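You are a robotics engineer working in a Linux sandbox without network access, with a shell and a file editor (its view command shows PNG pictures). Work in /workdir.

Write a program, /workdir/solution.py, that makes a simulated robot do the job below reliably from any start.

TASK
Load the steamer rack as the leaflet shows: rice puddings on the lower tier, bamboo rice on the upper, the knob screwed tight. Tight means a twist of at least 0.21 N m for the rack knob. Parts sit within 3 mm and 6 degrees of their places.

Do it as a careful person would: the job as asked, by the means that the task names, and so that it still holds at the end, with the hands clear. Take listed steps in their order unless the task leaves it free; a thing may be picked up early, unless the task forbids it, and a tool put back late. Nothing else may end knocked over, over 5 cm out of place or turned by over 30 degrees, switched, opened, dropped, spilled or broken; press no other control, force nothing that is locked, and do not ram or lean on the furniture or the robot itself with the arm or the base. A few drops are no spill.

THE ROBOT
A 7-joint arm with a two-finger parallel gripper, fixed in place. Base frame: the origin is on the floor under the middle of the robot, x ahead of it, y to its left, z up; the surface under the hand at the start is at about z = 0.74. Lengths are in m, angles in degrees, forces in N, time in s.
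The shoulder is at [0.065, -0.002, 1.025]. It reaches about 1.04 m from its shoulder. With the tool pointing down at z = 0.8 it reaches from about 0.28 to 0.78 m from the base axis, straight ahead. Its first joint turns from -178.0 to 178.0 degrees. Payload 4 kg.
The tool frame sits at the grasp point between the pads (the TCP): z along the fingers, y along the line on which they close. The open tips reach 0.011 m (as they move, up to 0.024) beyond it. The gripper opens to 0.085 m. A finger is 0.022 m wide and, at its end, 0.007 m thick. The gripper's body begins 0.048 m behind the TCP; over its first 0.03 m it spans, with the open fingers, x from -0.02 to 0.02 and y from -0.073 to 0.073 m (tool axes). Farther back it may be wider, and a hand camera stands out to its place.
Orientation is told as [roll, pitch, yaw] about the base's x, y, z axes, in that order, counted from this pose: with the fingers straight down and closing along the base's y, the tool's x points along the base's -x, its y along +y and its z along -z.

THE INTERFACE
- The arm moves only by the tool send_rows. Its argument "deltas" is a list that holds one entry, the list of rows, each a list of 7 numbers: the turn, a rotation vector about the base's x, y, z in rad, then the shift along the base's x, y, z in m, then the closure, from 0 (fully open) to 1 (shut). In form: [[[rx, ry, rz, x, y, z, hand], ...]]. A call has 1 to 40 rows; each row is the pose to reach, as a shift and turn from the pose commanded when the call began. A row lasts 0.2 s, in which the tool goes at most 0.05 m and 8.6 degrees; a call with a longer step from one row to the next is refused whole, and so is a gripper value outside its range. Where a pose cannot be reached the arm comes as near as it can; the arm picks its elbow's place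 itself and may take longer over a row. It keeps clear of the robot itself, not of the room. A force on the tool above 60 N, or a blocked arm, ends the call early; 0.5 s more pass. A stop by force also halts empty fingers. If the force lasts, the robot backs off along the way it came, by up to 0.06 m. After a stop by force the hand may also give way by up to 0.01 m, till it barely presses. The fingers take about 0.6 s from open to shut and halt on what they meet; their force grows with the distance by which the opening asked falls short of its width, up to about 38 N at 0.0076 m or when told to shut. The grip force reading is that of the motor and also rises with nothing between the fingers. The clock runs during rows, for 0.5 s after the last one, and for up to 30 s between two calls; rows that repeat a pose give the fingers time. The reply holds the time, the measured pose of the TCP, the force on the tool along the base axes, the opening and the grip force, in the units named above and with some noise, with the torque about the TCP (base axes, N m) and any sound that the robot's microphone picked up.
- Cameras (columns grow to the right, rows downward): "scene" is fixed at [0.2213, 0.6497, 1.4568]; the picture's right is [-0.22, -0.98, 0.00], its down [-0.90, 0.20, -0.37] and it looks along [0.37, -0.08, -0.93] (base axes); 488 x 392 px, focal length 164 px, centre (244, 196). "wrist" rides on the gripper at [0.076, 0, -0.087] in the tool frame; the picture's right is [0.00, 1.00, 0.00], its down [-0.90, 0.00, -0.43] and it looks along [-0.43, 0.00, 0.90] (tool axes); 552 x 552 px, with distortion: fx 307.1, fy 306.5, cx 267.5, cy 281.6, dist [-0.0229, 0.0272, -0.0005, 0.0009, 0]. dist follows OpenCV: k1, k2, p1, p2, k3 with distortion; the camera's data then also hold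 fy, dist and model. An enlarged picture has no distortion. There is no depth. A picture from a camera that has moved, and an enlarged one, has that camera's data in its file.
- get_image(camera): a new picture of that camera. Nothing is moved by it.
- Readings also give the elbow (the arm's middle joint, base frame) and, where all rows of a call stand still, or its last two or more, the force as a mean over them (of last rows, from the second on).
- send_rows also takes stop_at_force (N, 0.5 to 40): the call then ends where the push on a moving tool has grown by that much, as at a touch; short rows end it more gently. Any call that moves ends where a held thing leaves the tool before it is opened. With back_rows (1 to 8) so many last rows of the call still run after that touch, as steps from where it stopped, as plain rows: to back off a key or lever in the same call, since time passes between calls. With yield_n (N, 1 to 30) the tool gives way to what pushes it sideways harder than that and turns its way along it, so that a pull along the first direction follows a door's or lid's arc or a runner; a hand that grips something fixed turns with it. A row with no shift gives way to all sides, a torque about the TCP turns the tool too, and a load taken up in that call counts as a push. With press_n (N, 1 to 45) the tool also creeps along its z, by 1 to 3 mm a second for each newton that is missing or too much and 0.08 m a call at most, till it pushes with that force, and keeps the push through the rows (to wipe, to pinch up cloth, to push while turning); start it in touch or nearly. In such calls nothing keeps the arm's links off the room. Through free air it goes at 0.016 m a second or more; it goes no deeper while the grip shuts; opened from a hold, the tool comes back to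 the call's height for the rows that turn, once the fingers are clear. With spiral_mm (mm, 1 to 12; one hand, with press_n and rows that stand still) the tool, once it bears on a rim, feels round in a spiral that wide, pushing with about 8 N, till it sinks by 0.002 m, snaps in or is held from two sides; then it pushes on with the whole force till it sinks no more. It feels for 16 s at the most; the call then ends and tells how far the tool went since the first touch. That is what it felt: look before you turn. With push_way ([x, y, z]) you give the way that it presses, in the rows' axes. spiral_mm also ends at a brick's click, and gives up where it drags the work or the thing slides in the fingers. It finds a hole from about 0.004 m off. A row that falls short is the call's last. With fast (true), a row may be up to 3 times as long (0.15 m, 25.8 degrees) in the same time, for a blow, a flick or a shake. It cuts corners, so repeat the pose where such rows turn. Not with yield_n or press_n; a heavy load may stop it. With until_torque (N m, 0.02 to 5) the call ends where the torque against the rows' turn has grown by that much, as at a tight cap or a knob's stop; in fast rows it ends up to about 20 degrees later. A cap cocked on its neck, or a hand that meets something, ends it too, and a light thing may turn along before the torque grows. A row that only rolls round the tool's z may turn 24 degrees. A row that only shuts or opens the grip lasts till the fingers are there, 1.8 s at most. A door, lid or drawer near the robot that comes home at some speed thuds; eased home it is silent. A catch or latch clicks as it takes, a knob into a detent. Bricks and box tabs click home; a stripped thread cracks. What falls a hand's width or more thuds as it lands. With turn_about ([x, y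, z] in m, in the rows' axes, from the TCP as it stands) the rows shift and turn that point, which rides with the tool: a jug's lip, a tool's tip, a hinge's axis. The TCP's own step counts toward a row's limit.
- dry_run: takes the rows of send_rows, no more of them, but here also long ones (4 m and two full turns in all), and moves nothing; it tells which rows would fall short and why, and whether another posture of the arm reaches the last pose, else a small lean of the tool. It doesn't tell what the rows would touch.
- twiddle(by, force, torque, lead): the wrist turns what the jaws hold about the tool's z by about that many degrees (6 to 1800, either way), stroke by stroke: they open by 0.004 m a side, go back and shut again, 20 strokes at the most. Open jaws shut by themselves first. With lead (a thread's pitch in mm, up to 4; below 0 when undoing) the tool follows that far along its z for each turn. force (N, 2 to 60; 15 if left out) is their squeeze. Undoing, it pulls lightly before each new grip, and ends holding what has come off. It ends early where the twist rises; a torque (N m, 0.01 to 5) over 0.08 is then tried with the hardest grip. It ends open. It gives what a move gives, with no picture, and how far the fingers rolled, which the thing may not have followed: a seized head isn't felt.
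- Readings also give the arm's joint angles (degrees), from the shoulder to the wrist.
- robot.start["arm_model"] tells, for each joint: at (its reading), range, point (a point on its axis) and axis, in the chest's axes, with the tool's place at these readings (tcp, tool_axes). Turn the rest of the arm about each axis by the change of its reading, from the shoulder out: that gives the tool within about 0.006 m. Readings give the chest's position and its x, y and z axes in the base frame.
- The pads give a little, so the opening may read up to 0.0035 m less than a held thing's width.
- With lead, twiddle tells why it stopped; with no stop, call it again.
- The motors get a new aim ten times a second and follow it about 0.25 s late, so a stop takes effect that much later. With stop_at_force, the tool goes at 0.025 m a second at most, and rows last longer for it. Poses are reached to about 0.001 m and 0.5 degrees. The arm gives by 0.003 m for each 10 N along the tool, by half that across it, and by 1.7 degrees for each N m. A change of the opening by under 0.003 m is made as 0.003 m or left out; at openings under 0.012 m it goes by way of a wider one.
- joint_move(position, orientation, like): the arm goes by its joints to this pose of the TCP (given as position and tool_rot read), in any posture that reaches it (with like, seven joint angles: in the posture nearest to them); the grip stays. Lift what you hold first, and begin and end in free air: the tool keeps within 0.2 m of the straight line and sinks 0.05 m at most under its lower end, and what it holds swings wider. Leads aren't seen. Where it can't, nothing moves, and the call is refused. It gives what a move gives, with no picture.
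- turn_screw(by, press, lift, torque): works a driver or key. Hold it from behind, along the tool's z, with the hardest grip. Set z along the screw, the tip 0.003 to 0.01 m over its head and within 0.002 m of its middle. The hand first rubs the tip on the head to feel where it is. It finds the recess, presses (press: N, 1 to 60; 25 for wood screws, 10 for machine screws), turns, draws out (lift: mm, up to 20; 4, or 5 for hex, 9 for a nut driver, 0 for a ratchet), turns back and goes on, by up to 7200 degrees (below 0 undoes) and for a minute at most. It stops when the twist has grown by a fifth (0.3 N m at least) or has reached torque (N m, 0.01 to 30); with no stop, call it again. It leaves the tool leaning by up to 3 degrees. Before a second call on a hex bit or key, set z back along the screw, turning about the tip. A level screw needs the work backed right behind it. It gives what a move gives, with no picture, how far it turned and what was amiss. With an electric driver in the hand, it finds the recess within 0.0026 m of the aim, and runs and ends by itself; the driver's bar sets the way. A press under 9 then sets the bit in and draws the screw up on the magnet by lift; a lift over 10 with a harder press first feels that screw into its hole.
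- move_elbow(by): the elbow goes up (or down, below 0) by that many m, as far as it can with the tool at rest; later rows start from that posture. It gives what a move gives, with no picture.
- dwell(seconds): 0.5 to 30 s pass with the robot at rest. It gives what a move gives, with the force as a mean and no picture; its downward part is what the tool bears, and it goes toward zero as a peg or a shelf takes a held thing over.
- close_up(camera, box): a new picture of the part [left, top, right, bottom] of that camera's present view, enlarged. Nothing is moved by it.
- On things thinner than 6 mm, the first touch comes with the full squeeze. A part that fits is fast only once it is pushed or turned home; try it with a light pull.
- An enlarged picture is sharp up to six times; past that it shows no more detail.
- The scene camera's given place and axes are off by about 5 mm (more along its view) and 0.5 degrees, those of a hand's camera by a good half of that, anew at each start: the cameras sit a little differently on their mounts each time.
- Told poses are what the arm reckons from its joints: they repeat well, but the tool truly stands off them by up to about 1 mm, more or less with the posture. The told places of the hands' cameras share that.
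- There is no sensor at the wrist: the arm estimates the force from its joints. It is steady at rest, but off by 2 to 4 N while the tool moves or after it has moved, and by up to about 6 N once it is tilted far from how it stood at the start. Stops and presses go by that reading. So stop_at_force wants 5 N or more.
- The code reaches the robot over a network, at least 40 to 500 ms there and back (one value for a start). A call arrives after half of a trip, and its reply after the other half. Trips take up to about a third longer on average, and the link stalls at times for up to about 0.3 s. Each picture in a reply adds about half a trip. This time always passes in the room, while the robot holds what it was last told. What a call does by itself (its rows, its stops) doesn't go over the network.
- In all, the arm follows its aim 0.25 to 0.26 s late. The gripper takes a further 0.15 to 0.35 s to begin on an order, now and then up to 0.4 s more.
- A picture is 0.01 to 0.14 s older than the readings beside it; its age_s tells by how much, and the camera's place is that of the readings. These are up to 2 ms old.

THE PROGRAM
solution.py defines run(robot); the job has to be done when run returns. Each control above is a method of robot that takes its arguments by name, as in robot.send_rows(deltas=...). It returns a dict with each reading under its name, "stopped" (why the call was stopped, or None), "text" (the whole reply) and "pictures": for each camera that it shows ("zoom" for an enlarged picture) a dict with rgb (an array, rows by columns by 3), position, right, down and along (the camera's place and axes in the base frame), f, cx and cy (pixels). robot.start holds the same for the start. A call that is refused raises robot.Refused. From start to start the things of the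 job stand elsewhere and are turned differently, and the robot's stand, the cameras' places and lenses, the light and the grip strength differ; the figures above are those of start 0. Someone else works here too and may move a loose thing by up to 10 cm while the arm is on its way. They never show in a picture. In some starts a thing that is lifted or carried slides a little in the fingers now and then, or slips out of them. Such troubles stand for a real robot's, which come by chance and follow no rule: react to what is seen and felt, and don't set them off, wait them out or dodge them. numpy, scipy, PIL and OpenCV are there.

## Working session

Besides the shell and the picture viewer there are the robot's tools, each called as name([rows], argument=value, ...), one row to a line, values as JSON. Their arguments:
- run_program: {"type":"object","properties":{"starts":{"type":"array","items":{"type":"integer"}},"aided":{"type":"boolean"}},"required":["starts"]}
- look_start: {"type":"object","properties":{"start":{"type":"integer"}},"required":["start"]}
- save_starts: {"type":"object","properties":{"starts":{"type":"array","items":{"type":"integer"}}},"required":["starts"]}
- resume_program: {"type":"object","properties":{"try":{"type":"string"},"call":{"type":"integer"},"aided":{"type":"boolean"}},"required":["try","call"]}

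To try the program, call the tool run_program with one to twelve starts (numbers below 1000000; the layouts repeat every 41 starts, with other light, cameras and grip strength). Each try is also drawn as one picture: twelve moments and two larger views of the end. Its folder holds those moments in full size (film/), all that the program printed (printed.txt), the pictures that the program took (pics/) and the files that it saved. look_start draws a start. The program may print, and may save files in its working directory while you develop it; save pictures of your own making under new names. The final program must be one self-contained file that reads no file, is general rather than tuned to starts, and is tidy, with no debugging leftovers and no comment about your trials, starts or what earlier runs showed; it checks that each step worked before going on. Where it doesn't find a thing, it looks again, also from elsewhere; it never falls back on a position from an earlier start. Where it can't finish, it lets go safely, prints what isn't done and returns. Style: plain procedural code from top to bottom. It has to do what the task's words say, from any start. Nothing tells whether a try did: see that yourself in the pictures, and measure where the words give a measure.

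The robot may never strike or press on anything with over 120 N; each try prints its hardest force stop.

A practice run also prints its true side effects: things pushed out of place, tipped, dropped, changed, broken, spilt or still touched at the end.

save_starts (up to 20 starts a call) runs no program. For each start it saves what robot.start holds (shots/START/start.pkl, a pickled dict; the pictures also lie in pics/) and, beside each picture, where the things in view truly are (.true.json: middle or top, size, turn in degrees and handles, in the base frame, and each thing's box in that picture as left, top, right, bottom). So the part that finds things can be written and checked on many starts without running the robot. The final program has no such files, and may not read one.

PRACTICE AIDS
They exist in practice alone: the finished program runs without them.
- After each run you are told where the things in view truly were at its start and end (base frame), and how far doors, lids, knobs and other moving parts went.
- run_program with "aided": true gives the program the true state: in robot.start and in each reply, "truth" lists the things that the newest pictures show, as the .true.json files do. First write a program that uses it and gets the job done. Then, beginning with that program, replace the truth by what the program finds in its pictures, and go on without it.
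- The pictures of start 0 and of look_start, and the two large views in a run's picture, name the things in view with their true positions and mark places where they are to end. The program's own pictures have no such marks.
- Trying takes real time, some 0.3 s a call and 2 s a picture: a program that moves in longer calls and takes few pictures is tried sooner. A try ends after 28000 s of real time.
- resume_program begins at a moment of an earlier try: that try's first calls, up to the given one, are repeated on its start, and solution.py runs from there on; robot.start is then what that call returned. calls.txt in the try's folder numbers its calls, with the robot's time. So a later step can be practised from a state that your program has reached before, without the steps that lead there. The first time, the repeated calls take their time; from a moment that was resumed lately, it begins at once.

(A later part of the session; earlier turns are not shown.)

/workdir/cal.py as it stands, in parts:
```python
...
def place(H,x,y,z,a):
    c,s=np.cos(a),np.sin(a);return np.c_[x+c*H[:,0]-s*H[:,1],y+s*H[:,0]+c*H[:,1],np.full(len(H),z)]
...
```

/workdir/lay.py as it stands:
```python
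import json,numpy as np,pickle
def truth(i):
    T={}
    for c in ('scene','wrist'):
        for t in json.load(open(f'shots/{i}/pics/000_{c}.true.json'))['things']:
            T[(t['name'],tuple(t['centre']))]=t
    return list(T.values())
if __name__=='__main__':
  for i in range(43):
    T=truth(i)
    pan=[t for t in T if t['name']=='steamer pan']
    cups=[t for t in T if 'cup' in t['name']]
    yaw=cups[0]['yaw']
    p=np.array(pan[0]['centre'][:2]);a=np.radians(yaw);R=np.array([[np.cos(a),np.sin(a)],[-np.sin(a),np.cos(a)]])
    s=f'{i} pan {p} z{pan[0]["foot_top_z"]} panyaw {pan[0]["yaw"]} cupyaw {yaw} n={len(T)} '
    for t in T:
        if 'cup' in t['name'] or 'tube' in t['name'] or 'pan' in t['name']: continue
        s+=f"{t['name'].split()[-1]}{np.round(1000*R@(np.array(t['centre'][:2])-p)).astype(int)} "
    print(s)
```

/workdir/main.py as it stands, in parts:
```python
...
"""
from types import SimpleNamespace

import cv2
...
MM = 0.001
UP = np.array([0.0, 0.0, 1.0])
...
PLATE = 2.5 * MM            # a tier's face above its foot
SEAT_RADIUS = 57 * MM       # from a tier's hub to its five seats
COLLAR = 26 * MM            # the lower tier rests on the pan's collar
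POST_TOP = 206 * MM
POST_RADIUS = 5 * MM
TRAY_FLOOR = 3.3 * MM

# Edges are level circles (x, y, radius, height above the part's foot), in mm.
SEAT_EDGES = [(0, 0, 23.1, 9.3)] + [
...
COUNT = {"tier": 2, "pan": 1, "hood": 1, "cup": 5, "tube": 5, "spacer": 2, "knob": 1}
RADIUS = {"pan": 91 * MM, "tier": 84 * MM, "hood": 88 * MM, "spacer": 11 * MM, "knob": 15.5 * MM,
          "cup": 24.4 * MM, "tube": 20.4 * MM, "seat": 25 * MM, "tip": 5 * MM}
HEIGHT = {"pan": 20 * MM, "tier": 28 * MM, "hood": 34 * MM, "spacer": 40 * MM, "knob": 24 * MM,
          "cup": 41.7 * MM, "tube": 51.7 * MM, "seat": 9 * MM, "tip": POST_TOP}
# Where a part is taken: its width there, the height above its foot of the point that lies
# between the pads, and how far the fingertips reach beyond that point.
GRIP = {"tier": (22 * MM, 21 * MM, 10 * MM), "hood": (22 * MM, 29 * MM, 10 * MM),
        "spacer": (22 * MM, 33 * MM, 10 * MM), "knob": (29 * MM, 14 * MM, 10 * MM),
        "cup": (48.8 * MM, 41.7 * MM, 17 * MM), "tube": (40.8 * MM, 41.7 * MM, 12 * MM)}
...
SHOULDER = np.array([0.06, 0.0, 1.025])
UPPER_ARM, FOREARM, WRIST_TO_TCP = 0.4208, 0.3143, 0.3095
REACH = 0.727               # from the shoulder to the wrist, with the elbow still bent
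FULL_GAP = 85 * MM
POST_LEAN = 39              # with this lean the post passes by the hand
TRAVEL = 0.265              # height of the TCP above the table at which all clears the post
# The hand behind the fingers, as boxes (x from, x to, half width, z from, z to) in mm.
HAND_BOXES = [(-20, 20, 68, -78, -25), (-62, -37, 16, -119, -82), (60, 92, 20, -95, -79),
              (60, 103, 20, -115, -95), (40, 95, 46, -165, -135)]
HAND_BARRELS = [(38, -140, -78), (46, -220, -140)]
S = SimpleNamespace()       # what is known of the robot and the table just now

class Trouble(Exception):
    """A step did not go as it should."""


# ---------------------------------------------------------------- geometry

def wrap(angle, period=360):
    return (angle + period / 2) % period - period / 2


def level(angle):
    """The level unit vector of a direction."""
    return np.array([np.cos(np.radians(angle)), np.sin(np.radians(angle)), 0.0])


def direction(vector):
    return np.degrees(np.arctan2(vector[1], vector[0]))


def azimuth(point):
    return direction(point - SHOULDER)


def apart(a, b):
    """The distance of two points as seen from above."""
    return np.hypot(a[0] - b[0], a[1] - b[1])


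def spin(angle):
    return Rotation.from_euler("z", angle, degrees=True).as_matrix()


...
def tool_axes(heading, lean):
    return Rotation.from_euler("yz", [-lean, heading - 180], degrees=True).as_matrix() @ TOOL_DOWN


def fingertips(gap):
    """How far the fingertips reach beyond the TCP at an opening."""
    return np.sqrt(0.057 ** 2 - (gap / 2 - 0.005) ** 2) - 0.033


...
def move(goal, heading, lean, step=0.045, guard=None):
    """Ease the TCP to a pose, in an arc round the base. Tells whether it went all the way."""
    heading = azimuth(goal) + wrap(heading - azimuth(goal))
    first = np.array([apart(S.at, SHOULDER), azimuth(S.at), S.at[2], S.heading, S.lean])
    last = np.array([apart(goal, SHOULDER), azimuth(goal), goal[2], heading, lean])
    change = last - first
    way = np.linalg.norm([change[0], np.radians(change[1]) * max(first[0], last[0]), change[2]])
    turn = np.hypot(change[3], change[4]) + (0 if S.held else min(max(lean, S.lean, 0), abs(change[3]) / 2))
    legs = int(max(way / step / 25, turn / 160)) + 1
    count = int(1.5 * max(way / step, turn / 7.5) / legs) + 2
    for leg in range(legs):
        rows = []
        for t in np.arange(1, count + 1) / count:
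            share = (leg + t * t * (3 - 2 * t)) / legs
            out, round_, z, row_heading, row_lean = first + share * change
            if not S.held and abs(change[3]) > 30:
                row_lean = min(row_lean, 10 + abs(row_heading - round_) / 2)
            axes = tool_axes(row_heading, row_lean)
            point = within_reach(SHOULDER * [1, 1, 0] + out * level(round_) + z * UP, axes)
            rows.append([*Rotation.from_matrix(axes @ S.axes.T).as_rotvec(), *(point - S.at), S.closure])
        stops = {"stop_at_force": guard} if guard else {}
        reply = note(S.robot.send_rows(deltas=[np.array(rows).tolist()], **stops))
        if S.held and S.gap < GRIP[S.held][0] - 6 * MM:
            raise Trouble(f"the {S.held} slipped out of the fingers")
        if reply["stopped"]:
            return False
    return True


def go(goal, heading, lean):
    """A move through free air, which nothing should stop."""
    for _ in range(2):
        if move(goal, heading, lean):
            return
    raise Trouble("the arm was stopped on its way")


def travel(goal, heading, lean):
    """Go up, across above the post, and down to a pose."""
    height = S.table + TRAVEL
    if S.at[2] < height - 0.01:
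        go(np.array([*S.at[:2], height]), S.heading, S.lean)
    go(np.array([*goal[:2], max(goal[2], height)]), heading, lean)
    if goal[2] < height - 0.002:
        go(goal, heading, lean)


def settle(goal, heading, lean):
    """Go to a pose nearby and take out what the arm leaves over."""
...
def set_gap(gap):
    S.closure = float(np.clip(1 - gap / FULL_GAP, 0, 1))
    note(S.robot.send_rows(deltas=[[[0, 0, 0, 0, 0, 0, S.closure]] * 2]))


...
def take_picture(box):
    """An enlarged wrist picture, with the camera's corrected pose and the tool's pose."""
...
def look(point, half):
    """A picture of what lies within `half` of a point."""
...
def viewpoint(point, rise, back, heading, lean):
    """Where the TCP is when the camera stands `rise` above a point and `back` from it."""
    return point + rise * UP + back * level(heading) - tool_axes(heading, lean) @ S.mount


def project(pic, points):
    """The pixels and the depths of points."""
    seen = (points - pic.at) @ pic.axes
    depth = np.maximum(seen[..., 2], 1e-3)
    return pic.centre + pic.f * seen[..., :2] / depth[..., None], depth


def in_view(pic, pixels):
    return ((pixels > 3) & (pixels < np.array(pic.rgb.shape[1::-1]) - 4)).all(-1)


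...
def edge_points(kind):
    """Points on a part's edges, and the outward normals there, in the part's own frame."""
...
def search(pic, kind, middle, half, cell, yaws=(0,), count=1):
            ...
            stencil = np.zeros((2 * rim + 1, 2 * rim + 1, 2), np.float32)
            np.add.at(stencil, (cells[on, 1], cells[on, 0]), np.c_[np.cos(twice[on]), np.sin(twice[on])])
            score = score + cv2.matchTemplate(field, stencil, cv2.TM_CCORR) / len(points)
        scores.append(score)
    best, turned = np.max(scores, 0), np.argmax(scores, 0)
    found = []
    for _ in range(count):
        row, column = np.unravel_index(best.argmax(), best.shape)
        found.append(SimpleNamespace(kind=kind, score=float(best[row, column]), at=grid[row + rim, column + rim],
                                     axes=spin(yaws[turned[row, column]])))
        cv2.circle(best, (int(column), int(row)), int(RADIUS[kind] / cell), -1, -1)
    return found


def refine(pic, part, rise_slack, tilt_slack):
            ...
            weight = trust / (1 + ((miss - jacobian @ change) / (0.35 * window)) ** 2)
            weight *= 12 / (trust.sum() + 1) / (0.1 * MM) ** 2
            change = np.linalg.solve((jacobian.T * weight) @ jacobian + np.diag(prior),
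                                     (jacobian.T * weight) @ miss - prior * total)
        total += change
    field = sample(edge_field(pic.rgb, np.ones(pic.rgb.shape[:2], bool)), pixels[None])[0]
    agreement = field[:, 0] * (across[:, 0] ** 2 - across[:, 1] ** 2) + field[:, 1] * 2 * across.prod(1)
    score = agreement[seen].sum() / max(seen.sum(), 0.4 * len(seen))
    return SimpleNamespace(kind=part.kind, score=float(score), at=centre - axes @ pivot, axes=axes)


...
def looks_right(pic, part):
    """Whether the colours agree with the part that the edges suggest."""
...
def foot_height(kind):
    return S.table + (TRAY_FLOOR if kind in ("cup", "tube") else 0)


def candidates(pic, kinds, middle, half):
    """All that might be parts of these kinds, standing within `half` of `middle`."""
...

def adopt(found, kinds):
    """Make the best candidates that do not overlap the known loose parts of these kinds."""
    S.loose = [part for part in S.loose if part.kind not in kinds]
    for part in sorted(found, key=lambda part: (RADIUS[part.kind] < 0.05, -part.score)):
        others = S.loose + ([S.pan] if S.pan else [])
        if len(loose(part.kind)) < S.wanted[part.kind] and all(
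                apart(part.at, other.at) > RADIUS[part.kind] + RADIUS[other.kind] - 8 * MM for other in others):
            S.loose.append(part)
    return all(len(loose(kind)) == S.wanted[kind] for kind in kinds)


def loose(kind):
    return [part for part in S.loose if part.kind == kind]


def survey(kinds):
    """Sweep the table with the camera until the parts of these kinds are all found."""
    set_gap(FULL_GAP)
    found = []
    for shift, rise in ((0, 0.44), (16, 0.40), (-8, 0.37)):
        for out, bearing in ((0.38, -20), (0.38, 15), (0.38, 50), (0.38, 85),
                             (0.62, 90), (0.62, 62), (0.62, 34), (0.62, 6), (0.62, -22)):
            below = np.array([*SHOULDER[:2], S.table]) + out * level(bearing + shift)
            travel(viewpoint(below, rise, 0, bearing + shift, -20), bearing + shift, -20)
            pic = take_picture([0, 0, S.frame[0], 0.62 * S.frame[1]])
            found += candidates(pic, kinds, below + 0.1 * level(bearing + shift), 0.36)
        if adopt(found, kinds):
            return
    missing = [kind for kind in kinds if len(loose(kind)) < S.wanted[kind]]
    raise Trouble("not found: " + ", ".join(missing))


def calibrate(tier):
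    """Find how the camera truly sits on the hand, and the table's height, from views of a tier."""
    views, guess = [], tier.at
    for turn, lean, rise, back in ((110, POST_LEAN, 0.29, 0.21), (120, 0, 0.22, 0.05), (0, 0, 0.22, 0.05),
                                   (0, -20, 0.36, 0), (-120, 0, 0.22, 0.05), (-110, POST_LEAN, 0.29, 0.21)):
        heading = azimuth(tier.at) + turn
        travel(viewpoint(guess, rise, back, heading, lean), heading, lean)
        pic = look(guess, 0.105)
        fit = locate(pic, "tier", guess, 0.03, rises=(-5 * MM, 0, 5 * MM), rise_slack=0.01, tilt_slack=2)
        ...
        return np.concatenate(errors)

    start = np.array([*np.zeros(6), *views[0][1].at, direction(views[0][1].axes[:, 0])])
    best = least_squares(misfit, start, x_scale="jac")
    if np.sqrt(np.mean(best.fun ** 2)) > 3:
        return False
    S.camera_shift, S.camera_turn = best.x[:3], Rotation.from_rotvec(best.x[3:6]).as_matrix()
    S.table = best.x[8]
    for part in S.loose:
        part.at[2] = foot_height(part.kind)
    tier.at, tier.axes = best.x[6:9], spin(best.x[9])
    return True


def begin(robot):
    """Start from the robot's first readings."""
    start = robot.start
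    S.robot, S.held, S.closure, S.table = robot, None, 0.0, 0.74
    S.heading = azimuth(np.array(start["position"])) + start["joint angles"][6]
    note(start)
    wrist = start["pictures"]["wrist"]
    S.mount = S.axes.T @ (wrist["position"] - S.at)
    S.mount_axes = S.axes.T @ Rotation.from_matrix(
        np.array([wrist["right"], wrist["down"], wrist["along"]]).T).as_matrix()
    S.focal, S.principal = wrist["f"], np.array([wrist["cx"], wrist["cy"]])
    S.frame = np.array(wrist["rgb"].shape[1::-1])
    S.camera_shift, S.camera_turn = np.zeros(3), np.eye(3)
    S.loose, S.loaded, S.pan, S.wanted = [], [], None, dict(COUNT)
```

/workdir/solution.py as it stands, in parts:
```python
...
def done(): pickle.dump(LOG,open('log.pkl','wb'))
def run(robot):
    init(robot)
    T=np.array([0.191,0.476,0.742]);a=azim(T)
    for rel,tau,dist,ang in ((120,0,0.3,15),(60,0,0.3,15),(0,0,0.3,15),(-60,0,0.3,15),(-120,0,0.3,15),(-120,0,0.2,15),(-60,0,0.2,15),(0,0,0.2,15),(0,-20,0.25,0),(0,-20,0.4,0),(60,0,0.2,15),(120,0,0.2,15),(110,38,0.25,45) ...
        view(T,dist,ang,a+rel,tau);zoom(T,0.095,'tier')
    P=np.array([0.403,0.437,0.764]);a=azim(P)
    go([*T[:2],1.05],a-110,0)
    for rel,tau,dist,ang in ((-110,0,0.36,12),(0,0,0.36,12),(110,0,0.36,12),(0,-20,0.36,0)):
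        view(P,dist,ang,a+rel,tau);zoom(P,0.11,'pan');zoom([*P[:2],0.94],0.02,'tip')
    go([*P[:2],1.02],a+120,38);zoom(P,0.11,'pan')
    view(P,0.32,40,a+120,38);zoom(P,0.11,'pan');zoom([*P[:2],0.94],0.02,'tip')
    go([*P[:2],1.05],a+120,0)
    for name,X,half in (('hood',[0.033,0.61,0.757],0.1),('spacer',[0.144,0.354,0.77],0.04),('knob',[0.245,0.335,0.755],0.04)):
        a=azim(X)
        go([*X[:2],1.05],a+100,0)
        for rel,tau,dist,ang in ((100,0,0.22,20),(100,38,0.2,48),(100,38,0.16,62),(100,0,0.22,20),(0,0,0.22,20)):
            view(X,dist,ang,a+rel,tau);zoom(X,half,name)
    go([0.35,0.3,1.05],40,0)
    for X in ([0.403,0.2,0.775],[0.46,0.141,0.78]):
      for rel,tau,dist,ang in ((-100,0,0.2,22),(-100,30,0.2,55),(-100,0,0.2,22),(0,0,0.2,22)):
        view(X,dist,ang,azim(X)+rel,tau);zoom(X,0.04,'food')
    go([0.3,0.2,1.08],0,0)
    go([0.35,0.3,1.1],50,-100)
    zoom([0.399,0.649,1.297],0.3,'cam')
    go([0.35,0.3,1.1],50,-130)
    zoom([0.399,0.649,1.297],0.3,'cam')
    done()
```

```bash
cd /workdir && cp main.py tmp/main_v0.py && python - <<'EOF'
s=open('main.py').read()
s=s.replace('''from types import SimpleNamespace
''','''from functools import lru_cache
from types import SimpleNamespace
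''')
s=s.replace('''# Where a part is taken: its width''','''# The room that a part takes, as columns (radius, top) in mm.
OUTLINE = {"pan": [(91, 20), (5, 206)], "tier": [(84, 10), (11, 28)], "hood": [(88, 10), (11, 34)],
           "spacer": [(11, 40)], "knob": [(15.5, 24)], "cup": [(24.4, 42)], "tube": [(20.4, 52)]}
# Where a part is taken: its width''')
s=s.replace("TRAVEL = 0.265 ","TRAVEL = 0.28  ")
s=s.replace('''class Trouble(Exception):
    """A step did not go as it should."""
''','''class Trouble(Exception):
    """A step did not go as it should."""


class Part:
    """A part's kind, the middle of its foot, its axes, and how well a picture bore them out."""

    def __init__(self, kind, at, axes, score=0.0):
        self.kind, self.at, self.axes, self.score = kind, at, axes, float(score)
''')
s=s.replace('''        found.append(SimpleNamespace(kind=kind, score=float(best[row, column]), at=grid[row + rim, column + rim],
                                     axes=spin(yaws[turned[row, column]])))''','''        found.append(Part(kind, grid[row + rim, column + rim], spin(yaws[turned[row, column]]), best[row, column]))''')
s=s.replace('''    return SimpleNamespace(kind=part.kind, score=float(score), at=centre - axes @ pivot, axes=axes)''','''    return Part(part.kind, centre - axes @ pivot, axes, score)''')
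s=s.replace('''        if S.held and S.gap < GRIP[S.held][0] - 6 * MM:
            raise Trouble(f"the {S.held} slipped out of the fingers")''','''        if S.held and S.gap < GRIP[S.held.kind][0] - 9 * MM:
            lost, S.held = S.held, None
            raise Trouble(f"the {lost.kind} slipped out of the fingers")''')
s=s.replace('''    go(np.array([*goal[:2], max(goal[2], height)]), heading, lean)
    if goal[2] < height - 0.002:''','''    near, far = sorted((S.at, goal), key=lambda point: apart(point, SHOULDER))
    if apart(far, SHOULDER) > 0.72 and apart(near, far) > 0.15 and min(lean, S.lean) > 20:
        corner = SHOULDER + min(apart(near, SHOULDER), 0.66) * level(azimuth(far))
        go(np.array([*corner[:2], height]), azimuth(far) + 135 * np.sign(wrap(heading - azimuth(goal))), lean)
    go(np.array([*goal[:2], max(goal[2], height)]), heading, lean)
    if goal[2] < height - 0.002:''')
a=s.index('def adopt(');b=s.index('def calibrate(')
s=s[:a]+'''def adopt(found, kinds):
    """Make the best candidates that do not overlap the known loose parts of these kinds."""
    S.loose = [part for part in S.loose if part.kind not in kinds]
    for part in sorted(found, key=lambda part: (list(COUNT).index(part.kind), -part.score)):
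        if len(loose(part.kind)) < wanted(part.kind) and all(
                apart(part.at, other.at) > RADIUS[part.kind] + RADIUS[other.kind] - 8 * MM
                for other in S.loose + S.rack):
            S.loose.append(part)
    return all(len(loose(kind)) == wanted(kind) for kind in kinds)


def loose(kind):
    return [part for part in S.loose if part.kind == kind]


def wanted(kind):
    """How many parts of a kind are not in the rack yet."""
    return COUNT[kind] - sum(part.kind == kind for part in S.rack)


def survey(kinds):
    """Sweep the table with the camera until the parts of these kinds are all found."""
    set_gap(FULL_GAP)
    found = []
    for shift, rise in ((0, 0.44), (16, 0.40), (-8, 0.39)):
        for out, bearing in ((0.38, 85), (0.62, 90), (0.62, 62), (0.38, 50), (0.62, 34),
                             (0.38, 15), (0.62, 6), (0.62, -22), (0.38, -20)):
            below = np.array([*SHOULDER[:2], S.table]) + out * level(bearing + shift)
            travel(viewpoint(below, rise, 0, bearing + shift, -20), bearing + shift, -20)
            pic = take_picture([0, 0, S.frame[0], 0.62 * S.frame[1]])
            found += candidates(pic, kinds, below + 0.1 * level(bearing + shift), 0.36)
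            if adopt(found, kinds) and all(part.score > 0.72 for kind in kinds for part in loose(kind)):
                return
        if adopt(found, kinds):
            return
    raise Trouble("not found: " + ", ".join(kind for kind in kinds if len(loose(kind)) < wanted(kind)))


'''+s[b:]
s=s.replace('''    for part in S.loose:
        part.at[2] = foot_height(part.kind)
    tier.at, tier.axes = best.x[6:9], spin(best.x[9])
''','')
a=s.index('def begin(')
begin=s[a:].replace("S.loose, S.loaded, S.pan, S.wanted = [], [], None, dict(COUNT)","S.loose, S.rack = [], []")
s=s[:a]+'''def find_parts():
    """Set the camera right on the nearer tier, then find all the parts."""
    for _ in range(3):
        survey(["tier"])
        if calibrate(min(loose("tier"), key=lambda tier: apart(tier.at, SHOULDER))):
            break
    else:
        raise Trouble("the views of a tier do not agree")
    survey(list(COUNT))
    S.pan = loose("pan")[0]
    S.loose.remove(S.pan)
    S.rack.append(S.pan)


def shift_rack(place):
    """Take note that the rack's middle stands at this place."""
    shift = (place - S.pan.at) * [1, 1, 0]
    for part in S.rack:
        part.at = part.at + shift


# ---------------------------------------------------------------- room for the hand

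@lru_cache
def hand_points(gap):
    """Points on the outside of the hand, in the tool's frame."""
    tip, side = fingertips(gap) / MM, gap / 2 / MM
    points = [(x, y, z) for x0, x1, half, z0, z1 in HAND_BOXES for x in np.linspace(x0, x1, 5)
              for y in np.linspace(-half, half, 15) for z in (z0, z1)]
    points += [(x, sign * (side + out), tip - back) for x in (-11, 0, 11) for sign in (-1, 1)
               for out, back in ((0, 0), (7, 0), (10, 20), (22, 35))]
    points += [(*(radius * level(a)[:2]), z) for radius, z0, z1 in HAND_BARRELS
               for a in range(0, 360, 12) for z in (z0, z1)]
    return np.array(points) * MM


def clearance(point, axes, gap, ignored):
    """How near the hand comes to the parts, and to the leaflet that leans behind them."""
    hand = point + hand_points(gap) @ axes.T
    columns = np.array([(*part.at[:2], radius * MM, part.at[2] + top * MM) for part in S.loose + S.rack
                        if part is not ignored for radius, top in OUTLINE[part.kind]])
    sideways = np.linalg.norm(hand[:, None, :2] - columns[:, :2], axis=2) - columns[:, 2]
    limit = max(apart(S.pan.at, SHOULDER) + 0.11, apart(point, SHOULDER) + 0.045)
    behind = limit + 0.3 * (hand[:, 2] - S.table) - np.linalg.norm(hand[:, :2] - SHOULDER[:2], axis=1)
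    return min(np.maximum(sideways, hand[:, 2:] - columns[:, 3]).min(), behind.min())


def strain(point, axes):
    """How far a pose lies outside of what the arm does with ease; 0 within."""
    wrist = point - WRIST_TO_TCP * axes[:, 2] - SHOULDER
    length = np.linalg.norm(wrist)
    slope = np.arcsin(wrist[2] / length) - np.arccos(
        np.clip((FOREARM ** 2 + length ** 2 - UPPER_ARM ** 2) / (2 * FOREARM * length), -1, 1))
    forearm = np.cos(slope) * level(direction(wrist)) + np.sin(slope) * UP
    bend = np.degrees(np.arccos(forearm @ axes[:, 2]))
    return sum(max(0, excess) for excess in (
        3 * (length - REACH) / MM, (length - REACH) / MM / 10 + 1.5, (0.29 - length) / MM / 2, 25 - bend, bend - 105))


def merit(part, heading, lean, rise, ignored):
    """How well the hand can hold a part where it stands, and go up by `rise` from there."""
    point, axes = grip_point(part, heading, lean), tool_axes(heading, lean)
    room = clearance(point, axes, GRIP[part.kind][0] + OPENING, ignored)
    return min(room / MM, 15) - max(strain(point, axes), strain(point + rise * UP, axes))


# ---------------------------------------------------------------- taking and carrying

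def grip_point(part, heading, lean):
    """Where the TCP is when the fingers hold a part as they should."""
    width, height, beyond = GRIP[part.kind]
    return part.at + height * UP - (fingertips(width) - beyond) * tool_axes(heading, lean)[:, 2]


def in_hand():
    """The held part as it hangs just now."""
    return Part(S.held.kind, S.at + S.axes @ S.held.at, S.axes @ S.held.axes)


def hold(part):
    """Take note of how a part sits in the fingers."""
    S.held = Part(part.kind, S.axes.T @ (part.at - S.at), S.axes.T @ part.axes)


def carry_point(place, heading, lean):
    """Where the TCP is when the held part's foot is at a place."""
    return place - tool_axes(heading, lean) @ S.held.at


def look_at(part, margin=0.02):
    return look(part.at + HEIGHT[part.kind] / 2 * UP, max(RADIUS[part.kind], HEIGHT[part.kind] / 2) + margin)


def pick(part, heading, lean):
    """Look at a part from just above, take it and lift it."""
    width = GRIP[part.kind][0]
    set_gap(width + OPENING)
    travel(grip_point(part, heading, lean) + 0.07 * UP, heading, lean)
    pic = look_at(part)
    fit = locate(pic, part.kind, part.at, 0.015)
    if fit.score < 0.4 or not looks_right(pic, fit):
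        raise Trouble(f"the {part.kind} is not where it was")
    part.at, part.axes = fit.at, fit.axes
    goal = grip_point(part, heading, lean)
    settle(goal + 0.03 * UP, heading, lean)
    if not move(goal, heading, lean, step=0.006, guard=8):
        raise Trouble(f"the hand met something on its way down to the {part.kind}")
    set_gap(0)
    if abs(S.gap - width) > 6 * MM:
        set_gap(width + OPENING)
        raise Trouble(f"the fingers missed the {part.kind}")
    hold(part)
    S.loose.remove(part)
    S.origin = (part, heading, lean)
    go(S.at + 0.02 * UP, heading, lean)


def check_grip():
    """See how the held part sits in the fingers now."""
    part = in_hand()
    fit = locate(look_at(part, 0.012), part.kind, part.at, 6 * MM, yaw=direction(part.axes[:, 0]),
                 rises=np.arange(0, -13, -3) * MM, rise_slack=3 * MM, tilt_slack=2)
    if fit.score > 0.3:
        hold(fit)


def release(opening):
    width, S.held = S.gap, None
    set_gap(width + opening)


# ---------------------------------------------------------------- parts that go onto the post

def next_foot(kind):
    """Where the foot of the next part on the post comes to lie."""
    below = [part for part in S.rack if part.kind in ("tier", "spacer", "hood")]
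    top = COLLAR + sum(HEIGHT[part.kind] - SKIRT.get(part.kind, 0) for part in below)
    return S.pan.at + (top - SKIRT.get(kind, 0)) * UP


def plan_threading(kind):
    """Which part to take, and the hand's headings at the part and at the post."""
    target, plans = Part(kind, next_foot(kind), None), []
    tiers = [direction(part.axes[:, 0]) for part in S.rack if part.kind == "tier"]
    yaw = tiers[0] if tiers else azimuth(S.pan.at) + 180

    def options(part, side, ignored):
        rise = S.table + TRAVEL - 0.03 - part.at[2]
        return [(azimuth(part.at) + side * turn,
                 merit(part, azimuth(part.at) + side * turn, POST_LEAN, rise, ignored) - abs(turn - 130) / 30)
                for turn in range(69, 166, 3)]

    for side in (1, -1):
        at_post = options(target, side, S.pan)
        for part in loose(kind):
            for take, first in options(part, side, part):
                for put, second in at_post:
                    askew = wrap(direction(part.axes[:, 0]) + put - take - yaw, 72) if kind == "tier" else 0
                    if abs(askew) <= 1.5:
                        plans.append((min(first, second) + (first + second) / 10, part, take, put - askew))
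    return max(plans, key=lambda plan: plan[0])[1:]


def find_pan(heading, lean):
    """With a part in the hand, look past it at the pan's rim."""
    for _ in range(3):
        spot = carry_point(S.pan.at + 0.1 * level(heading), heading, lean)
        travel(np.array([*spot[:2], S.table + TRAVEL]), heading, lean)
        fit = locate(look(S.pan.at + 0.02 * UP, 0.11), "pan", S.pan.at, 0.02)
        if fit.score > 0.3:
            return shift_rack(fit.at)
    raise Trouble("the pan is not where it was")


def lower_over_post(heading, lean):
    """Bring the held part's bore over the post's tip and past the step below the thread."""
    for ahead, aside in ((0, 0), (1.5, 0), (-1.5, 0), (0, 1.5), (0, -1.5), (3, 0), (-3, 0)):
        tip = S.pan.at + POST_TOP * UP + (ahead * level(heading) + aside * level(heading + 90)) * MM
        settle(carry_point(tip + 6 * MM * UP, heading, lean), heading, lean)
        if move(carry_point(tip - min(34 * MM, tip[2] - next_foot(S.held.kind)[2] - 4 * MM) * UP, heading, lean),
                heading, lean, step=0.003, guard=6):
            return
        go(S.at + (tip[2] + 6 * MM - in_hand().at[2]) * UP, heading, lean)
    raise Trouble(f"the {S.held.kind} does not go onto the post")


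def thread(kind):
    """Put a tier, a spacer or the hood onto the post and lower it all the way."""
    part, take, heading = plan_threading(kind)
    pick(part, take, POST_LEAN)
    find_pan(heading, POST_LEAN)
    check_grip()
    lean = S.lean
    lower_over_post(heading, lean)
    foot = next_foot(kind)
    move(S.at + (foot[2] + 4 * MM - in_hand().at[2]) * UP, heading, lean, step=0.006, guard=8)
    move(S.at + (foot[2] - 4 * MM - in_hand().at[2]) * UP, heading, lean, step=0.0012, guard=5)
    placed = in_hand()
    if placed.at[2] > foot[2] + 5 * MM:
        raise Trouble(f"the {kind} sticks on the post")
    release(OPENING)
    go(S.at + 0.07 * UP, heading, lean)
    placed.at = foot
    fit = locate(look_at(placed), kind, foot, 8 * MM, yaw=direction(placed.axes[:, 0]),
                 rise_slack=3 * MM, tilt_slack=2)
    placed.axes = spin(direction(fit.axes[:, 0]))
    S.rack.append(placed)


# ---------------------------------------------------------------- puddings and bamboo rice

def top_tier():
    return [part for part in S.rack if part.kind == "tier"][-1]


def seat(number):
    """The middle of a seat on the upper one of the tiers in the rack."""
    tier = top_tier()
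    return tier.at + tier.axes @ (SEAT_RADIUS * level(72 * number) + PLATE * UP)


def plan_seating(kind):
    """Which part goes to which seat, with the hand's two headings and its lean."""
    free = [n for n in range(5) if all(part.kind != kind or apart(part.at, seat(n)) > 0.03 for part in S.rack)]
    number = max(free, key=lambda n: apart(seat(n), SHOULDER))
    part = min(loose(kind), key=lambda part: apart(part.at, SHOULDER))
    target, outward, plans = Part(kind, seat(number), None), direction(seat(number) - S.pan.at), []
    for lean in range(-12, 17, 4):
        second, put = max((merit(target, outward + turn, lean, HOVER, None), outward + turn)
                          for turn in range(-56, 57, 4) if abs(wrap(outward + turn - azimuth(target.at))) <= 160)
        side = np.sign(wrap(put - azimuth(target.at)))
        first, take = max((merit(part, azimuth(part.at) + turn, lean, 0.07, part) - abs(turn - 140 * side) / 150,
                           azimuth(part.at) + turn) for turn in range(-160, 161, 8))
        plans.append((min(first, second) + (first + second) / 10 - abs(lean) / 4, take, put, lean))
    return (part, number, *max(plans)[1:])


def find_tier(pic, half):
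    """Take the upper tier's pose from a picture, if it shows there."""
    tier = top_tier()
    fit = locate(pic, "tier", tier.at, half, yaw=direction(tier.axes[:, 0]), rise_slack=1 * MM, tilt_slack=1.5)
    if fit.score > 0.15:
        shift_rack(fit.at)
        tier.axes = fit.axes
    return fit.score > 0.15


def load(kind):
    """Set a pudding or a tube into a free seat."""
    part, number, take, heading, lean = plan_seating(kind)
    pick(part, take, lean)
    travel(np.array([*S.pan.at[:2], S.table + TRAVEL]), heading, lean)
    if not find_tier(look_at(top_tier()), 0.02):
        raise Trouble("the rack is not where it was")
    check_grip()
    aside = 0.055 * level(heading)
    travel(carry_point(seat(number) + HOVER * UP + aside, heading, lean), heading, lean)
    settle(carry_point(seat(number) + HOVER * UP, heading, lean), heading, lean)
    find_tier(take_picture([0, 0, *S.frame]), 4 * MM)
    check_grip()
    settle(carry_point(seat(number) + 12 * MM * UP, heading, lean), heading, lean)
    move(carry_point(seat(number), heading, lean), heading, lean, step=0.002, guard=6)
    release(9 * MM)
    go(S.at + HOVER * UP, heading, lean)
    placed = Part(kind, seat(number), np.eye(3))
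    fit = locate(look_at(placed), kind, placed.at, 10 * MM, rise_slack=3 * MM, tilt_slack=3)
    S.rack.append(placed)
    go(S.at + aside, heading, lean)


# ---------------------------------------------------------------- the knob

def screw_knob():
    """Set the knob onto the thread and turn it tight."""
    knob = loose("knob")[0]
    take = max((merit(knob, azimuth(knob.at) + turn, 0, 0.07, knob) - abs(abs(turn) - 100) / 100,
                azimuth(knob.at) + turn) for turn in range(-160, 161, 8))[1]
    pick(knob, take, 0)
    heading = azimuth(S.pan.at) + wrap(take - azimuth(knob.at))
    travel(np.array([*S.pan.at[:2], S.table + TRAVEL]), heading, 0)
    hood = S.rack[-1]
    locate(look_at(hood), "hood", hood.at, 0.02, rise_slack=2 * MM, tilt_slack=2)
    fit = locate(look(S.pan.at + POST_TOP * UP, 0.02), "tip", S.pan.at, 8 * MM)
    check_grip()
    shift_rack(fit.at)
    tip = S.pan.at + POST_TOP * UP
    settle(carry_point(tip + 4 * MM * UP, heading, 0), heading, 0)
    move(carry_point(tip - 10 * MM * UP, heading, 0), heading, 0, step=0.001, guard=5)


# ---------------------------------------------------------------- the job

'''+begin+'''

def run(robot):
    begin(robot)
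    find_parts()
    thread("tier")
    for _ in range(5):
        load("cup")
    thread("spacer")
    thread("tier")
    for _ in range(5):
        load("tube")
    thread("spacer")
    thread("hood")
    screw_knob()
'''
s=s.replace('''TRAY_FLOOR = 3.3 * MM
''','''TRAY_FLOOR = 3.3 * MM
SKIRT = {"hood": 6 * MM}    # how far a part hangs below what carries it
''')
s=s.replace('''POST_LEAN = 39 ''','''OPENING = 14 * MM           # the fingers go down to a part this much wider than it
HOVER = 30 * MM             # a pudding or a tube comes in from the side this high over its seat
POST_LEAN = 39 ''')
open('main.py','w').write(s)
EOF
cat > wrap.py <<'EOF'


# ======== DEV WRAPPER ========
import pickle as _pk, time as _time, traceback as _tb
_LOG = open("log.txt", "w")
_D = dict(n=0, call=0, clock=0.0, truth=[], npic=0)
def _log(*a):
    _LOG.write(f"[{_D['call']:3d} {_D['clock']:6.1f}] " + " ".join(str(x) for x in a) + "\n"); _LOG.flush()
def _f(v, k=1000, d=1):
    return "(" + " ".join(f"{x * k:.{d}f}" for x in v) + ")"
class _Robot:
    def __init__(s, r):
        s.r = r; s.start = r.start; s.Refused = r.Refused
    def __getattr__(s, name):
        def call(**kw):
            _D['call'] += 1
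            r = getattr(s.r, name)(**kw)
            _D['clock'] = r.get('clock', _D['clock']) or _D['clock']
            if r.get('truth'): _D['truth'] = r['truth']
            if name in ('close_up', 'get_image'):
                return r
            extra = {k: v for k, v in kw.items() if k != 'deltas'}
            last = kw['deltas'][0][-1] if 'deltas' in kw else None
            if 'position' in r:
                err = _f(np.array(r['position']) - S.at - last[3:6]) if last else ''
                _log(name, f"n={len(kw['deltas'][0])} d={_f(last[3:6])} h={last[6]:.2f}" if last else '', extra or '', '->', _f(np.array(r['position']) - [0, 0, .74]), 'err', err,
                     'F', _f(r['force'], 1), 'T', _f(r['torque'], 1, 2), f"gap {r['finger_gap'] * 1000:.1f}/{r['finger_force']:.0f}", 'j', _f(r['joint angles'], 1, 0), r['stopped'] or '')
            odd = [l for l in r['text'].split('\n') if l.split(':')[0] not in ('clock', 'position', 'tool_rot', 'force', 'torque', 'finger_gap', 'finger_force', 'joint angles', 'elbow', 'chest position', 'chest axes') and not l.startswith('truth')]
            odd = [l for l in odd if l.strip()]
            if odd: _log('   TEXT', ' | '.join(odd)[:600])
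            return r
        return call
def _truth_near(kind, at):
    T = _D['truth']
    T = T.get('things', T) if isinstance(T, dict) else T
    ts = [t for t in T if isinstance(t, dict) and kind in t.get('name', '')]
    if not ts: return ''
    t = min(ts, key=lambda t: np.linalg.norm(np.array(t['centre']) - at))
    return f"TRUE d={_f(at[:2] - t['centre'][:2])} z{t['foot_top_z'][0] * 1000 - 740:.0f} tilt{t.get('tilt')} yaw{t.get('yaw')}"
_locate = locate
def locate(pic, kind, guess, *a, **k):
    fit = _locate(pic, kind, guess, *a, **k)
    _D['n'] += 1
    im = np.clip(pic.rgb, 0, 255).astype(np.uint8).copy()
    px, _ = project(pic, fit.at + edge_points(kind)[0] @ fit.axes.T)
    for u in px[in_view(pic, px)]:
        im[int(round(u[1])), int(round(u[0]))] = (0, 255, 0); im[int(round(u[1])) + 1, int(round(u[0]))] = (0, 160, 0)
    cv2.putText(im, f"{_D['n']} {kind} {fit.score:.2f}", (5, 22), 0, 0.8, (255, 255, 0), 2)
    cv2.imwrite(f"ov_{_D['n']:03d}.jpg", im[..., ::-1])
    _pk.dump(dict(pic={**vars(pic), 'rgb': pic.rgb.astype(np.uint8)}, kind=kind, guess=guess, a=a, k=k, fit=vars(fit), caller=_tb.extract_stack()[-2].name, held=vars(S.held) if S.held else None), open(f"fit_{_D['n']:03d}.pkl", 'wb'))
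    _log(f"  FIT#{_D['n']} {_tb.extract_stack()[-2].name} {kind} s={fit.score:.2f} at {_f(fit.at - [0, 0, .74])} off {_f(fit.at - guess)} up {_f(np.degrees(fit.axes[:2, 2]), 1)} yaw {direction(fit.axes[:, 0]):.1f}", _truth_near(kind, fit.at))
    return fit
def _traced(fn, show=lambda r: ''):
    def call(*a, **k):
        _log('>>', fn.__name__, *[x.kind + _f(x.at) if isinstance(x, Part) else (round(x, 1) if isinstance(x, float) else x) for x in a])
        r = fn(*a, **k)
        if show(r): _log('<<', fn.__name__, show(r))
        return r
    return call
survey = _traced(survey, lambda r: ' '.join(f"\n      {p.kind}{_f(p.at[:2], 1000, 0)} {p.score:.2f} {_truth_near(p.kind, p.at)}" for p in S.loose))
calibrate = _traced(calibrate, lambda r: f"{r} shift {_f(S.camera_shift)} turn {_f(Rotation.from_matrix(S.camera_turn).as_rotvec(), 57.3, 2)} table {S.table:.4f}")
for _n in ('pick', 'thread', 'load', 'screw_knob', 'lower_over_post', 'recover', 'pull_pan', 'put_back', 'look_again'):
    if _n in globals(): globals()[_n] = _traced(globals()[_n])
_ti = Trouble.__init__
def _tinit(s, *a):
    _log('!! TROUBLE', *a); Exception.__init__(s, *a)
Trouble.__init__ = _tinit
def _state():
    return _pk.dumps({k: v for k, v in vars(S).items() if k != 'robot'}) if False else {k: ([vars(p) for p in v] if k in ('loose', 'rack') else vars(v) if isinstance(v, Part) else v) for k, v in vars(S).items() if k not in ('robot', 'origin')}
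def _snap(fn):
    def call(*a, **k):
        _pk.dump(_state(), open(f"state_{_D['call']:03d}.pkl", 'wb'))
        return fn(*a, **k)
    return call
for _n in ('thread', 'load', 'screw_knob'):
    globals()[_n] = _snap(globals()[_n])
_run = run
def run(robot):
    try:
        _run(_Robot(robot))
    except Exception:
        _log(_tb.format_exc()); print(_tb.format_exc()[-700:])
    print('calls', _D['call'], 'clock', _D['clock'])
EOF
cat > build.py <<'EOF'
import sys
s=open('main.py').read()+open('wrap.py').read()
if len(sys.argv)>1: s+=open(sys.argv[1]).read()
open('solution.py','w').write(s)
EOF
python build.py && python -m pyflakes main.py 2>/dev/null; cat > t_plan.py <<'EOF'
import sys,time,numpy as np,pickle
from main import *
import main
from lay import truth
def setup(i):
    S.table=0.74;S.loose=[];S.rack=[]
    for t in truth(i):
        k=[k for k in COUNT if k in t['name']][0]
        p=Part(k,np.array([*t['centre'][:2],foot_height(k)]),spin(t['yaw']))
        if k=='pan': S.pan=p;S.rack.append(p)
        else: S.loose.append(p)
def ev(part,h,lean,ign,rise):
    pt,ax=grip_point(part,h,lean),tool_axes(h,lean)
    return f"{wrap(h-azimuth(part.at)):.0f}:{clearance(pt,ax,GRIP[part.kind][0]+OPENING,ign)*1000:.0f}/{max(strain(pt,ax),strain(pt+rise*UP,ax)):.0f}"
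if __name__=='__main__':
  for i in map(int,sys.argv[1:]):
    setup(i);out=f'{i} D={apart(S.pan.at,SHOULDER):.3f} ';t=time.time()
    for k in ['tier']+['cup']*5+['spacer','tier']+['tube']*5+['spacer','hood']:
        if not loose(k): continue
        if k in('cup','tube'):
            p,n,take,put,lean=plan_seating(k);tg=Part(k,seat(n),np.eye(3))
            out+=f" {k[0]}[{lean}|{ev(p,take,lean,p,.07)} {ev(tg,put,lean,None,HOVER)}]"
        else:
            p,take,put=plan_threading(k);tg=Part(k,next_foot(k),spin(direction(p.axes[:,0])+put-take))
            out+=f" {k[0].upper()}[{ev(p,take,39,p,.25)} {ev(tg,put,39,S.pan,.99-tg.at[2])}]"
        S.loose.remove(p);S.rack.append(tg)
    print(out,round(time.time()-t,1))
EOF
python t_plan.py 0 5 6 10 21 29 13 36
```

```text
0 D=0.522  T[126:53/0 131:51/0] c[4|-24:17/0 -73:14/0] c[4|96:17/0 73:14/0] c[4|-112:17/0 -142:14/0] c[4|144:23/0 142:14/0] c[0|-136:22/0 -148:4/0] S[114:65/0 138:10/0] T[-150:19/0 -116:7/0] t[0|144:28/0 11:16/0] t[0|144:15/0 77:16/0] t[0|144:23/0 146:16/0] t[0|-136:38/0 -110:15/0] t[0|144:27/0 140:9/0] S[117:13/0 144:9/0] H[129:64/0 129:9/0] 4.2
5 D=0.550  T[120:46/0 141:33/0] c[4|-40:17/0 -73:14/0] c[4|160:19/0 73:14/0] c[4|-128:16/0 -142:14/0] c[4|144:22/0 142:14/0] c[0|-136:21/0 -140:4/0] S[129:22/0 138:10/0] T[-165:23/0 -96:7/0] t[0|144:25/0 11:16/0] t[0|144:25/0 77:16/0] t[0|-136:34/0 -110:15/0] t[0|144:32/0 146:16/0] t[0|144:74/0 148:9/0] S[-120:66/0 -144:9/0] H[135:16/0 129:9/0] 4.2
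6 D=0.556  T[123:40/0 134:51/0] c[4|-128:17/0 -73:14/0] c[4|160:17/0 73:14/0] c[4|-120:17/0 -142:14/0] c[4|144:23/0 142:14/0] c[0|-152:16/0 -148:4/0] S[-129:36/0 -138:10/0] T[-138:17/0 -129:7/0] t[0|144:25/0 11:16/0] t[0|144:22/0 77:16/0] t[0|-136:35/0 -110:15/0] t[0|144:28/0 146:16/0] t[0|-136:27/0 -148:9/0] S[126:123/0 144:9/0] H[129:27/0 129:9/0] 4.2
10 D=0.650  T[132:42/0 130:47/0] c[4|144:18/0 73:14/0] c[4|-112:20/0 -73:14/0] c[4|-120:17/0 -143:14/0] c[4|144:23/0 143:14/0] c[8|-160:27/3 -140:4/0] S[129:64/0 138:10/0] T[-150:19/0 -128:7/0] t[-4|144:26/0 49:17/0] t[-4|-136:24/0 -45:17/0] t[0|-136:35/0 -111:15/0] t[0|144:20/0 147:16/0] t[4|160:27/1 148:10/0] S[138:-2/1 144:9/0] H[129:125/0 129:9/0] 4.2
21 D=0.704  T[123:36/0 135:51/0] c[-8|144:15/0 11:3/1] c[-8|-120:15/0 -11:3/1] c[4|-136:16/0 -143:14/0] c[4|144:17/0 143:14/0] c[0|144:23/1 140:4/0] S[135:6/1 138:10/0] T[-159:21/1 -149:7/0] t[-12|144:26/0 3:12/0] t[-12|-136:20/0 -3:9/0] t[0|144:17/0 147:16/1] t[0|-136:42/0 -111:15/1] t[0|144:131/0 148:9/0] H[129:51/0 144:9/0] 4.1
29 D=0.669  T[132:53/0 128:51/0] c[0|152:18/0 85:8/2] c[0|-112:16/0 -65:8/2] c[4|160:17/0 143:14/0] c[4|-120:17/0 -143:14/0] c[4|160:23/1 140:5/0] S[129:33/0 138:10/0] T[-138:17/0 -130:7/0] t[-4|144:26/0 1:17/1] t[-8|-136:26/0 -45:14/0] t[0|144:15/0 147:16/0] t[0|-136:42/0 -111:15/0] t[4|152:39/0 148:10/0] S[129:34/0 144:9/0] H[129:152/0 129:9/0] 4.3
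13 D=0.633  T[126:50/0 134:51/0] c[4|144:18/0 73:14/0] c[4|-112:19/0 -73:14/0] c[4|-120:17/0 -143:14/0] c[4|144:23/0 143:14/0] c[0|152:16/1 140:4/0] S[-126:15/0 -138:10/0] T[153:20/1 125:7/0] t[0|144:25/0 11:16/0] t[0|144:20/0 77:16/0] t[0|-136:35/0 -111:15/0] t[0|144:30/0 147:16/0] t[0|-136:18/0 -148:9/0] S[-129:80/0 -144:9/0] H[129:70/0 129:9/0] 4.1
36 D=0.569  T[120:60/0 137:51/0] c[4|-120:19/0 -73:14/0] c[4|160:20/0 73:14/0] c[4|-128:17/0 -142:14/0] c[4|144:20/0 142:14/0] c[0|144:19/0 140:4/0] S[114:103/0 138:10/0] T[-147:19/0 -131:7/0] t[0|144:25/0 11:16/0] t[0|144:25/0 77:16/0] t[0|144:15/0 146:16/0] t[0|-136:27/0 -110:15/0] t[0|-136:66/0 -148:9/0] S[-114:221/0 -144:9/0] H[135:16/0 129:9/0] 3.8
```

```bash
cd /workdir && python - <<'EOF'
s=open('main.py').read()
s=s.replace("for y in np.linspace(-half, half, 15) for z in (z0, z1)]","for y in np.linspace(-half, half, half // 5 + 2) for z in np.linspace(z0, z1, 3)]")
s=s.replace("for a in range(0, 360, 12) for z in (z0, z1)]","for a in range(0, 360, 12) for z in np.linspace(z0, z1, 7)]")
s=s.replace("if part is not ignored for radius","if part not in ignored for radius")
s=s.replace("at_post = options(target, side, S.pan)",'at_post = options(target, side, [part for part in S.rack if part.kind in ("pan", "spacer")])')
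s=s.replace("in options(part, side, part):","in options(part, side, [part]):")
s=s.replace("HOVER, None), outward","HOVER, []), outward").replace("lean, 0.07, part)","lean, 0.07, [part])").replace("0, 0.07, knob)","0, 0.07, [knob])")
open('main.py','w').write(s)
s=open('t_plan.py').read()
s=s.replace("lean,p,.07","lean,[p],.07").replace("lean,None,HOVER","lean,[],HOVER").replace("39,p,.25","39,[p],.25").replace("39,S.pan,","39,[q for q in S.rack if q.kind in('pan','spacer')],")
open('t_plan.py','w').write(s)
EOF
python t_plan.py 5 10 21 29; python build.py
```

```text
5 D=0.550  T[120:46/0 141:33/0] c[4|-40:17/0 -73:14/0] c[4|160:19/0 73:14/0] c[4|-128:16/0 -142:14/0] c[4|144:22/0 142:14/0] c[0|-136:21/0 -140:4/0] S[129:22/0 138:10/0] T[-165:23/0 -96:31/0] t[0|144:25/0 11:16/0] t[0|144:25/0 77:16/0] t[0|-136:34/0 -110:15/0] t[0|144:32/0 146:16/0] t[0|144:74/0 148:9/0] S[-120:66/0 -144:9/0] H[135:16/0 129:23/0] 5.1
10 D=0.650  T[132:42/0 130:46/0] c[4|144:18/0 73:14/0] c[4|-112:20/0 -73:14/0] c[4|-120:17/0 -143:14/0] c[4|144:23/0 143:14/0] c[8|-160:27/3 -140:4/0] S[129:64/0 138:10/0] T[-141:18/0 -119:31/0] t[-4|144:26/0 49:17/0] t[-4|-136:24/0 -45:17/0] t[0|-136:35/0 -111:15/0] t[0|144:20/0 147:16/0] t[4|160:27/1 148:10/0] S[138:-2/1 144:9/0] H[129:125/0 129:23/0] 5.0
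21 D=0.704  T[123:36/0 135:51/0] c[-8|144:15/0 15:3/1] c[-8|-120:15/0 -15:3/1] c[4|-136:16/0 -143:14/0] c[4|144:17/0 143:14/0] c[0|144:23/1 140:4/0] S[135:6/1 138:10/0] T[-162:22/1 -152:31/0] t[-12|-136:24/0 -1:11/0] t[-12|-136:20/0 -3:9/0] t[0|144:17/0 147:16/1] t[0|-136:42/0 -111:15/1] t[0|144:131/0 148:9/0] H[129:51/0 144:9/0] 5.1
29 D=0.669  T[132:49/0 128:51/0] c[0|152:18/0 85:8/2] c[0|-112:16/0 -65:8/2] c[4|160:17/0 143:14/0] c[4|-120:17/0 -143:14/0] c[4|160:23/1 140:5/0] S[129:33/0 138:10/0] T[-138:17/0 -130:31/0] t[-4|144:26/0 1:17/1] t[-8|-136:26/0 -45:14/0] t[0|144:15/0 147:16/0] t[0|-136:42/0 -111:15/0] t[4|152:39/0 148:10/0] S[129:34/0 144:9/0] H[129:152/0 129:23/0] 5.3
```

run_program(starts=[5], aided=true)

```text
start 5: the program ran to its end; ended at 164 s after 77 calls; force stops 0; side effects: rack tier0 is still touched; picture: runs/011_start5/film.png
truly, at the start (base frame, m): steamer pan middle [0.595, 0.128, 0.843], turned -91.0 degrees; steamer tier middle [0.443, 0.3, 0.754], turned -91.0 degrees; rice pudding cup middle [0.41, -0.054, 0.765], turned -89.0 degrees; rice pudding cup middle [0.412, -0.218, 0.765], turned -89.0 degrees; rice pudding cup middle [0.489, -0.135, 0.765], turned -89.0 degrees; rice pudding cup middle [0.567, -0.134, 0.765], turned -89.0 degrees; rice pudding cup middle [0.644, -0.051, 0.765], turned -89.0 degrees; brass spacer middle [0.447, 0.128, 0.76], turned 28.0 degrees; steamer tier middle [0.818, 0.423, 0.754], turned -76.0 degrees; bamboo rice tube middle [0.411, -0.136, 0.77], turned -89.0 degrees; bamboo rice tube middle [0.488, -0.053, 0.77], turned -89.0 degrees; bamboo rice tube middle [0.49, -0.217, 0.77], turned -89.0 degrees; bamboo rice tube middle [0.566, -0.052, 0.77], turned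 -89.0 degrees; bamboo rice tube middle [0.568, -0.216, 0.77], turned -89.0 degrees; brass spacer middle [0.371, 0.144, 0.76], turned 103.0 degrees; drip hood middle [0.443, 0.511, 0.757], turned -85.0 degrees
truly, at the end (base frame, m): steamer pan middle [0.595, 0.128, 0.843], turned -91.0 degrees; steamer tier middle [0.531, 0.206, 1.002], turned -150.0 degrees; rice pudding cup middle [0.41, -0.054, 0.765], turned -89.0 degrees; rice pudding cup middle [0.412, -0.218, 0.765], turned -89.0 degrees; rice pudding cup middle [0.489, -0.135, 0.765], turned -89.0 degrees; rice pudding cup middle [0.567, -0.134, 0.765], turned -89.0 degrees; rice pudding cup middle [0.644, -0.051, 0.765], turned -89.0 degrees; brass spacer middle [0.447, 0.128, 0.76], turned 28.0 degrees; steamer tier middle [0.818, 0.423, 0.754], turned -76.0 degrees; bamboo rice tube middle [0.411, -0.136, 0.77], turned -89.0 degrees; bamboo rice tube middle [0.488, -0.053, 0.77], turned -89.0 degrees; bamboo rice tube middle [0.49, -0.217, 0.77], turned -89.0 degrees; bamboo rice tube middle [0.566, -0.052, 0.77], turned -89.0 degrees; bamboo rice tube middle [0.568, -0.216, 0.77], turned -89.0 degrees; brass spacer middle [0.371, 0.144, 0.76], turned 103.0 degrees; drip hood middle [0.443, 0.511, 0.757], turned -85.0 degrees
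Traceback (most recent call last):
  File "solution.py", line 894, in run
    _run(_Robot(robot))
    ~~~~^^^^^^^^^^^^^^^
  File "solution.py", line 805, in run
    thread("tier")
    ~~~~~~^^^^^^^^
  File "solution.py", line 887, in call
    return fn(*a, **k)
  File "solution.py", line 870, in call
    r = fn(*a, **k)
  File "solution.py", line 684, in thread
    find_pan(heading, POST_LEAN)
    ~~~~~~~~^^^^^^^^^^^^^^^^^^^^
  File "solution.py", line 665, in find_pan
    raise Trouble("the pan is not where it was")
<run_path>.Trouble: the pan is not where it was

calls 77 clock 163.9
```

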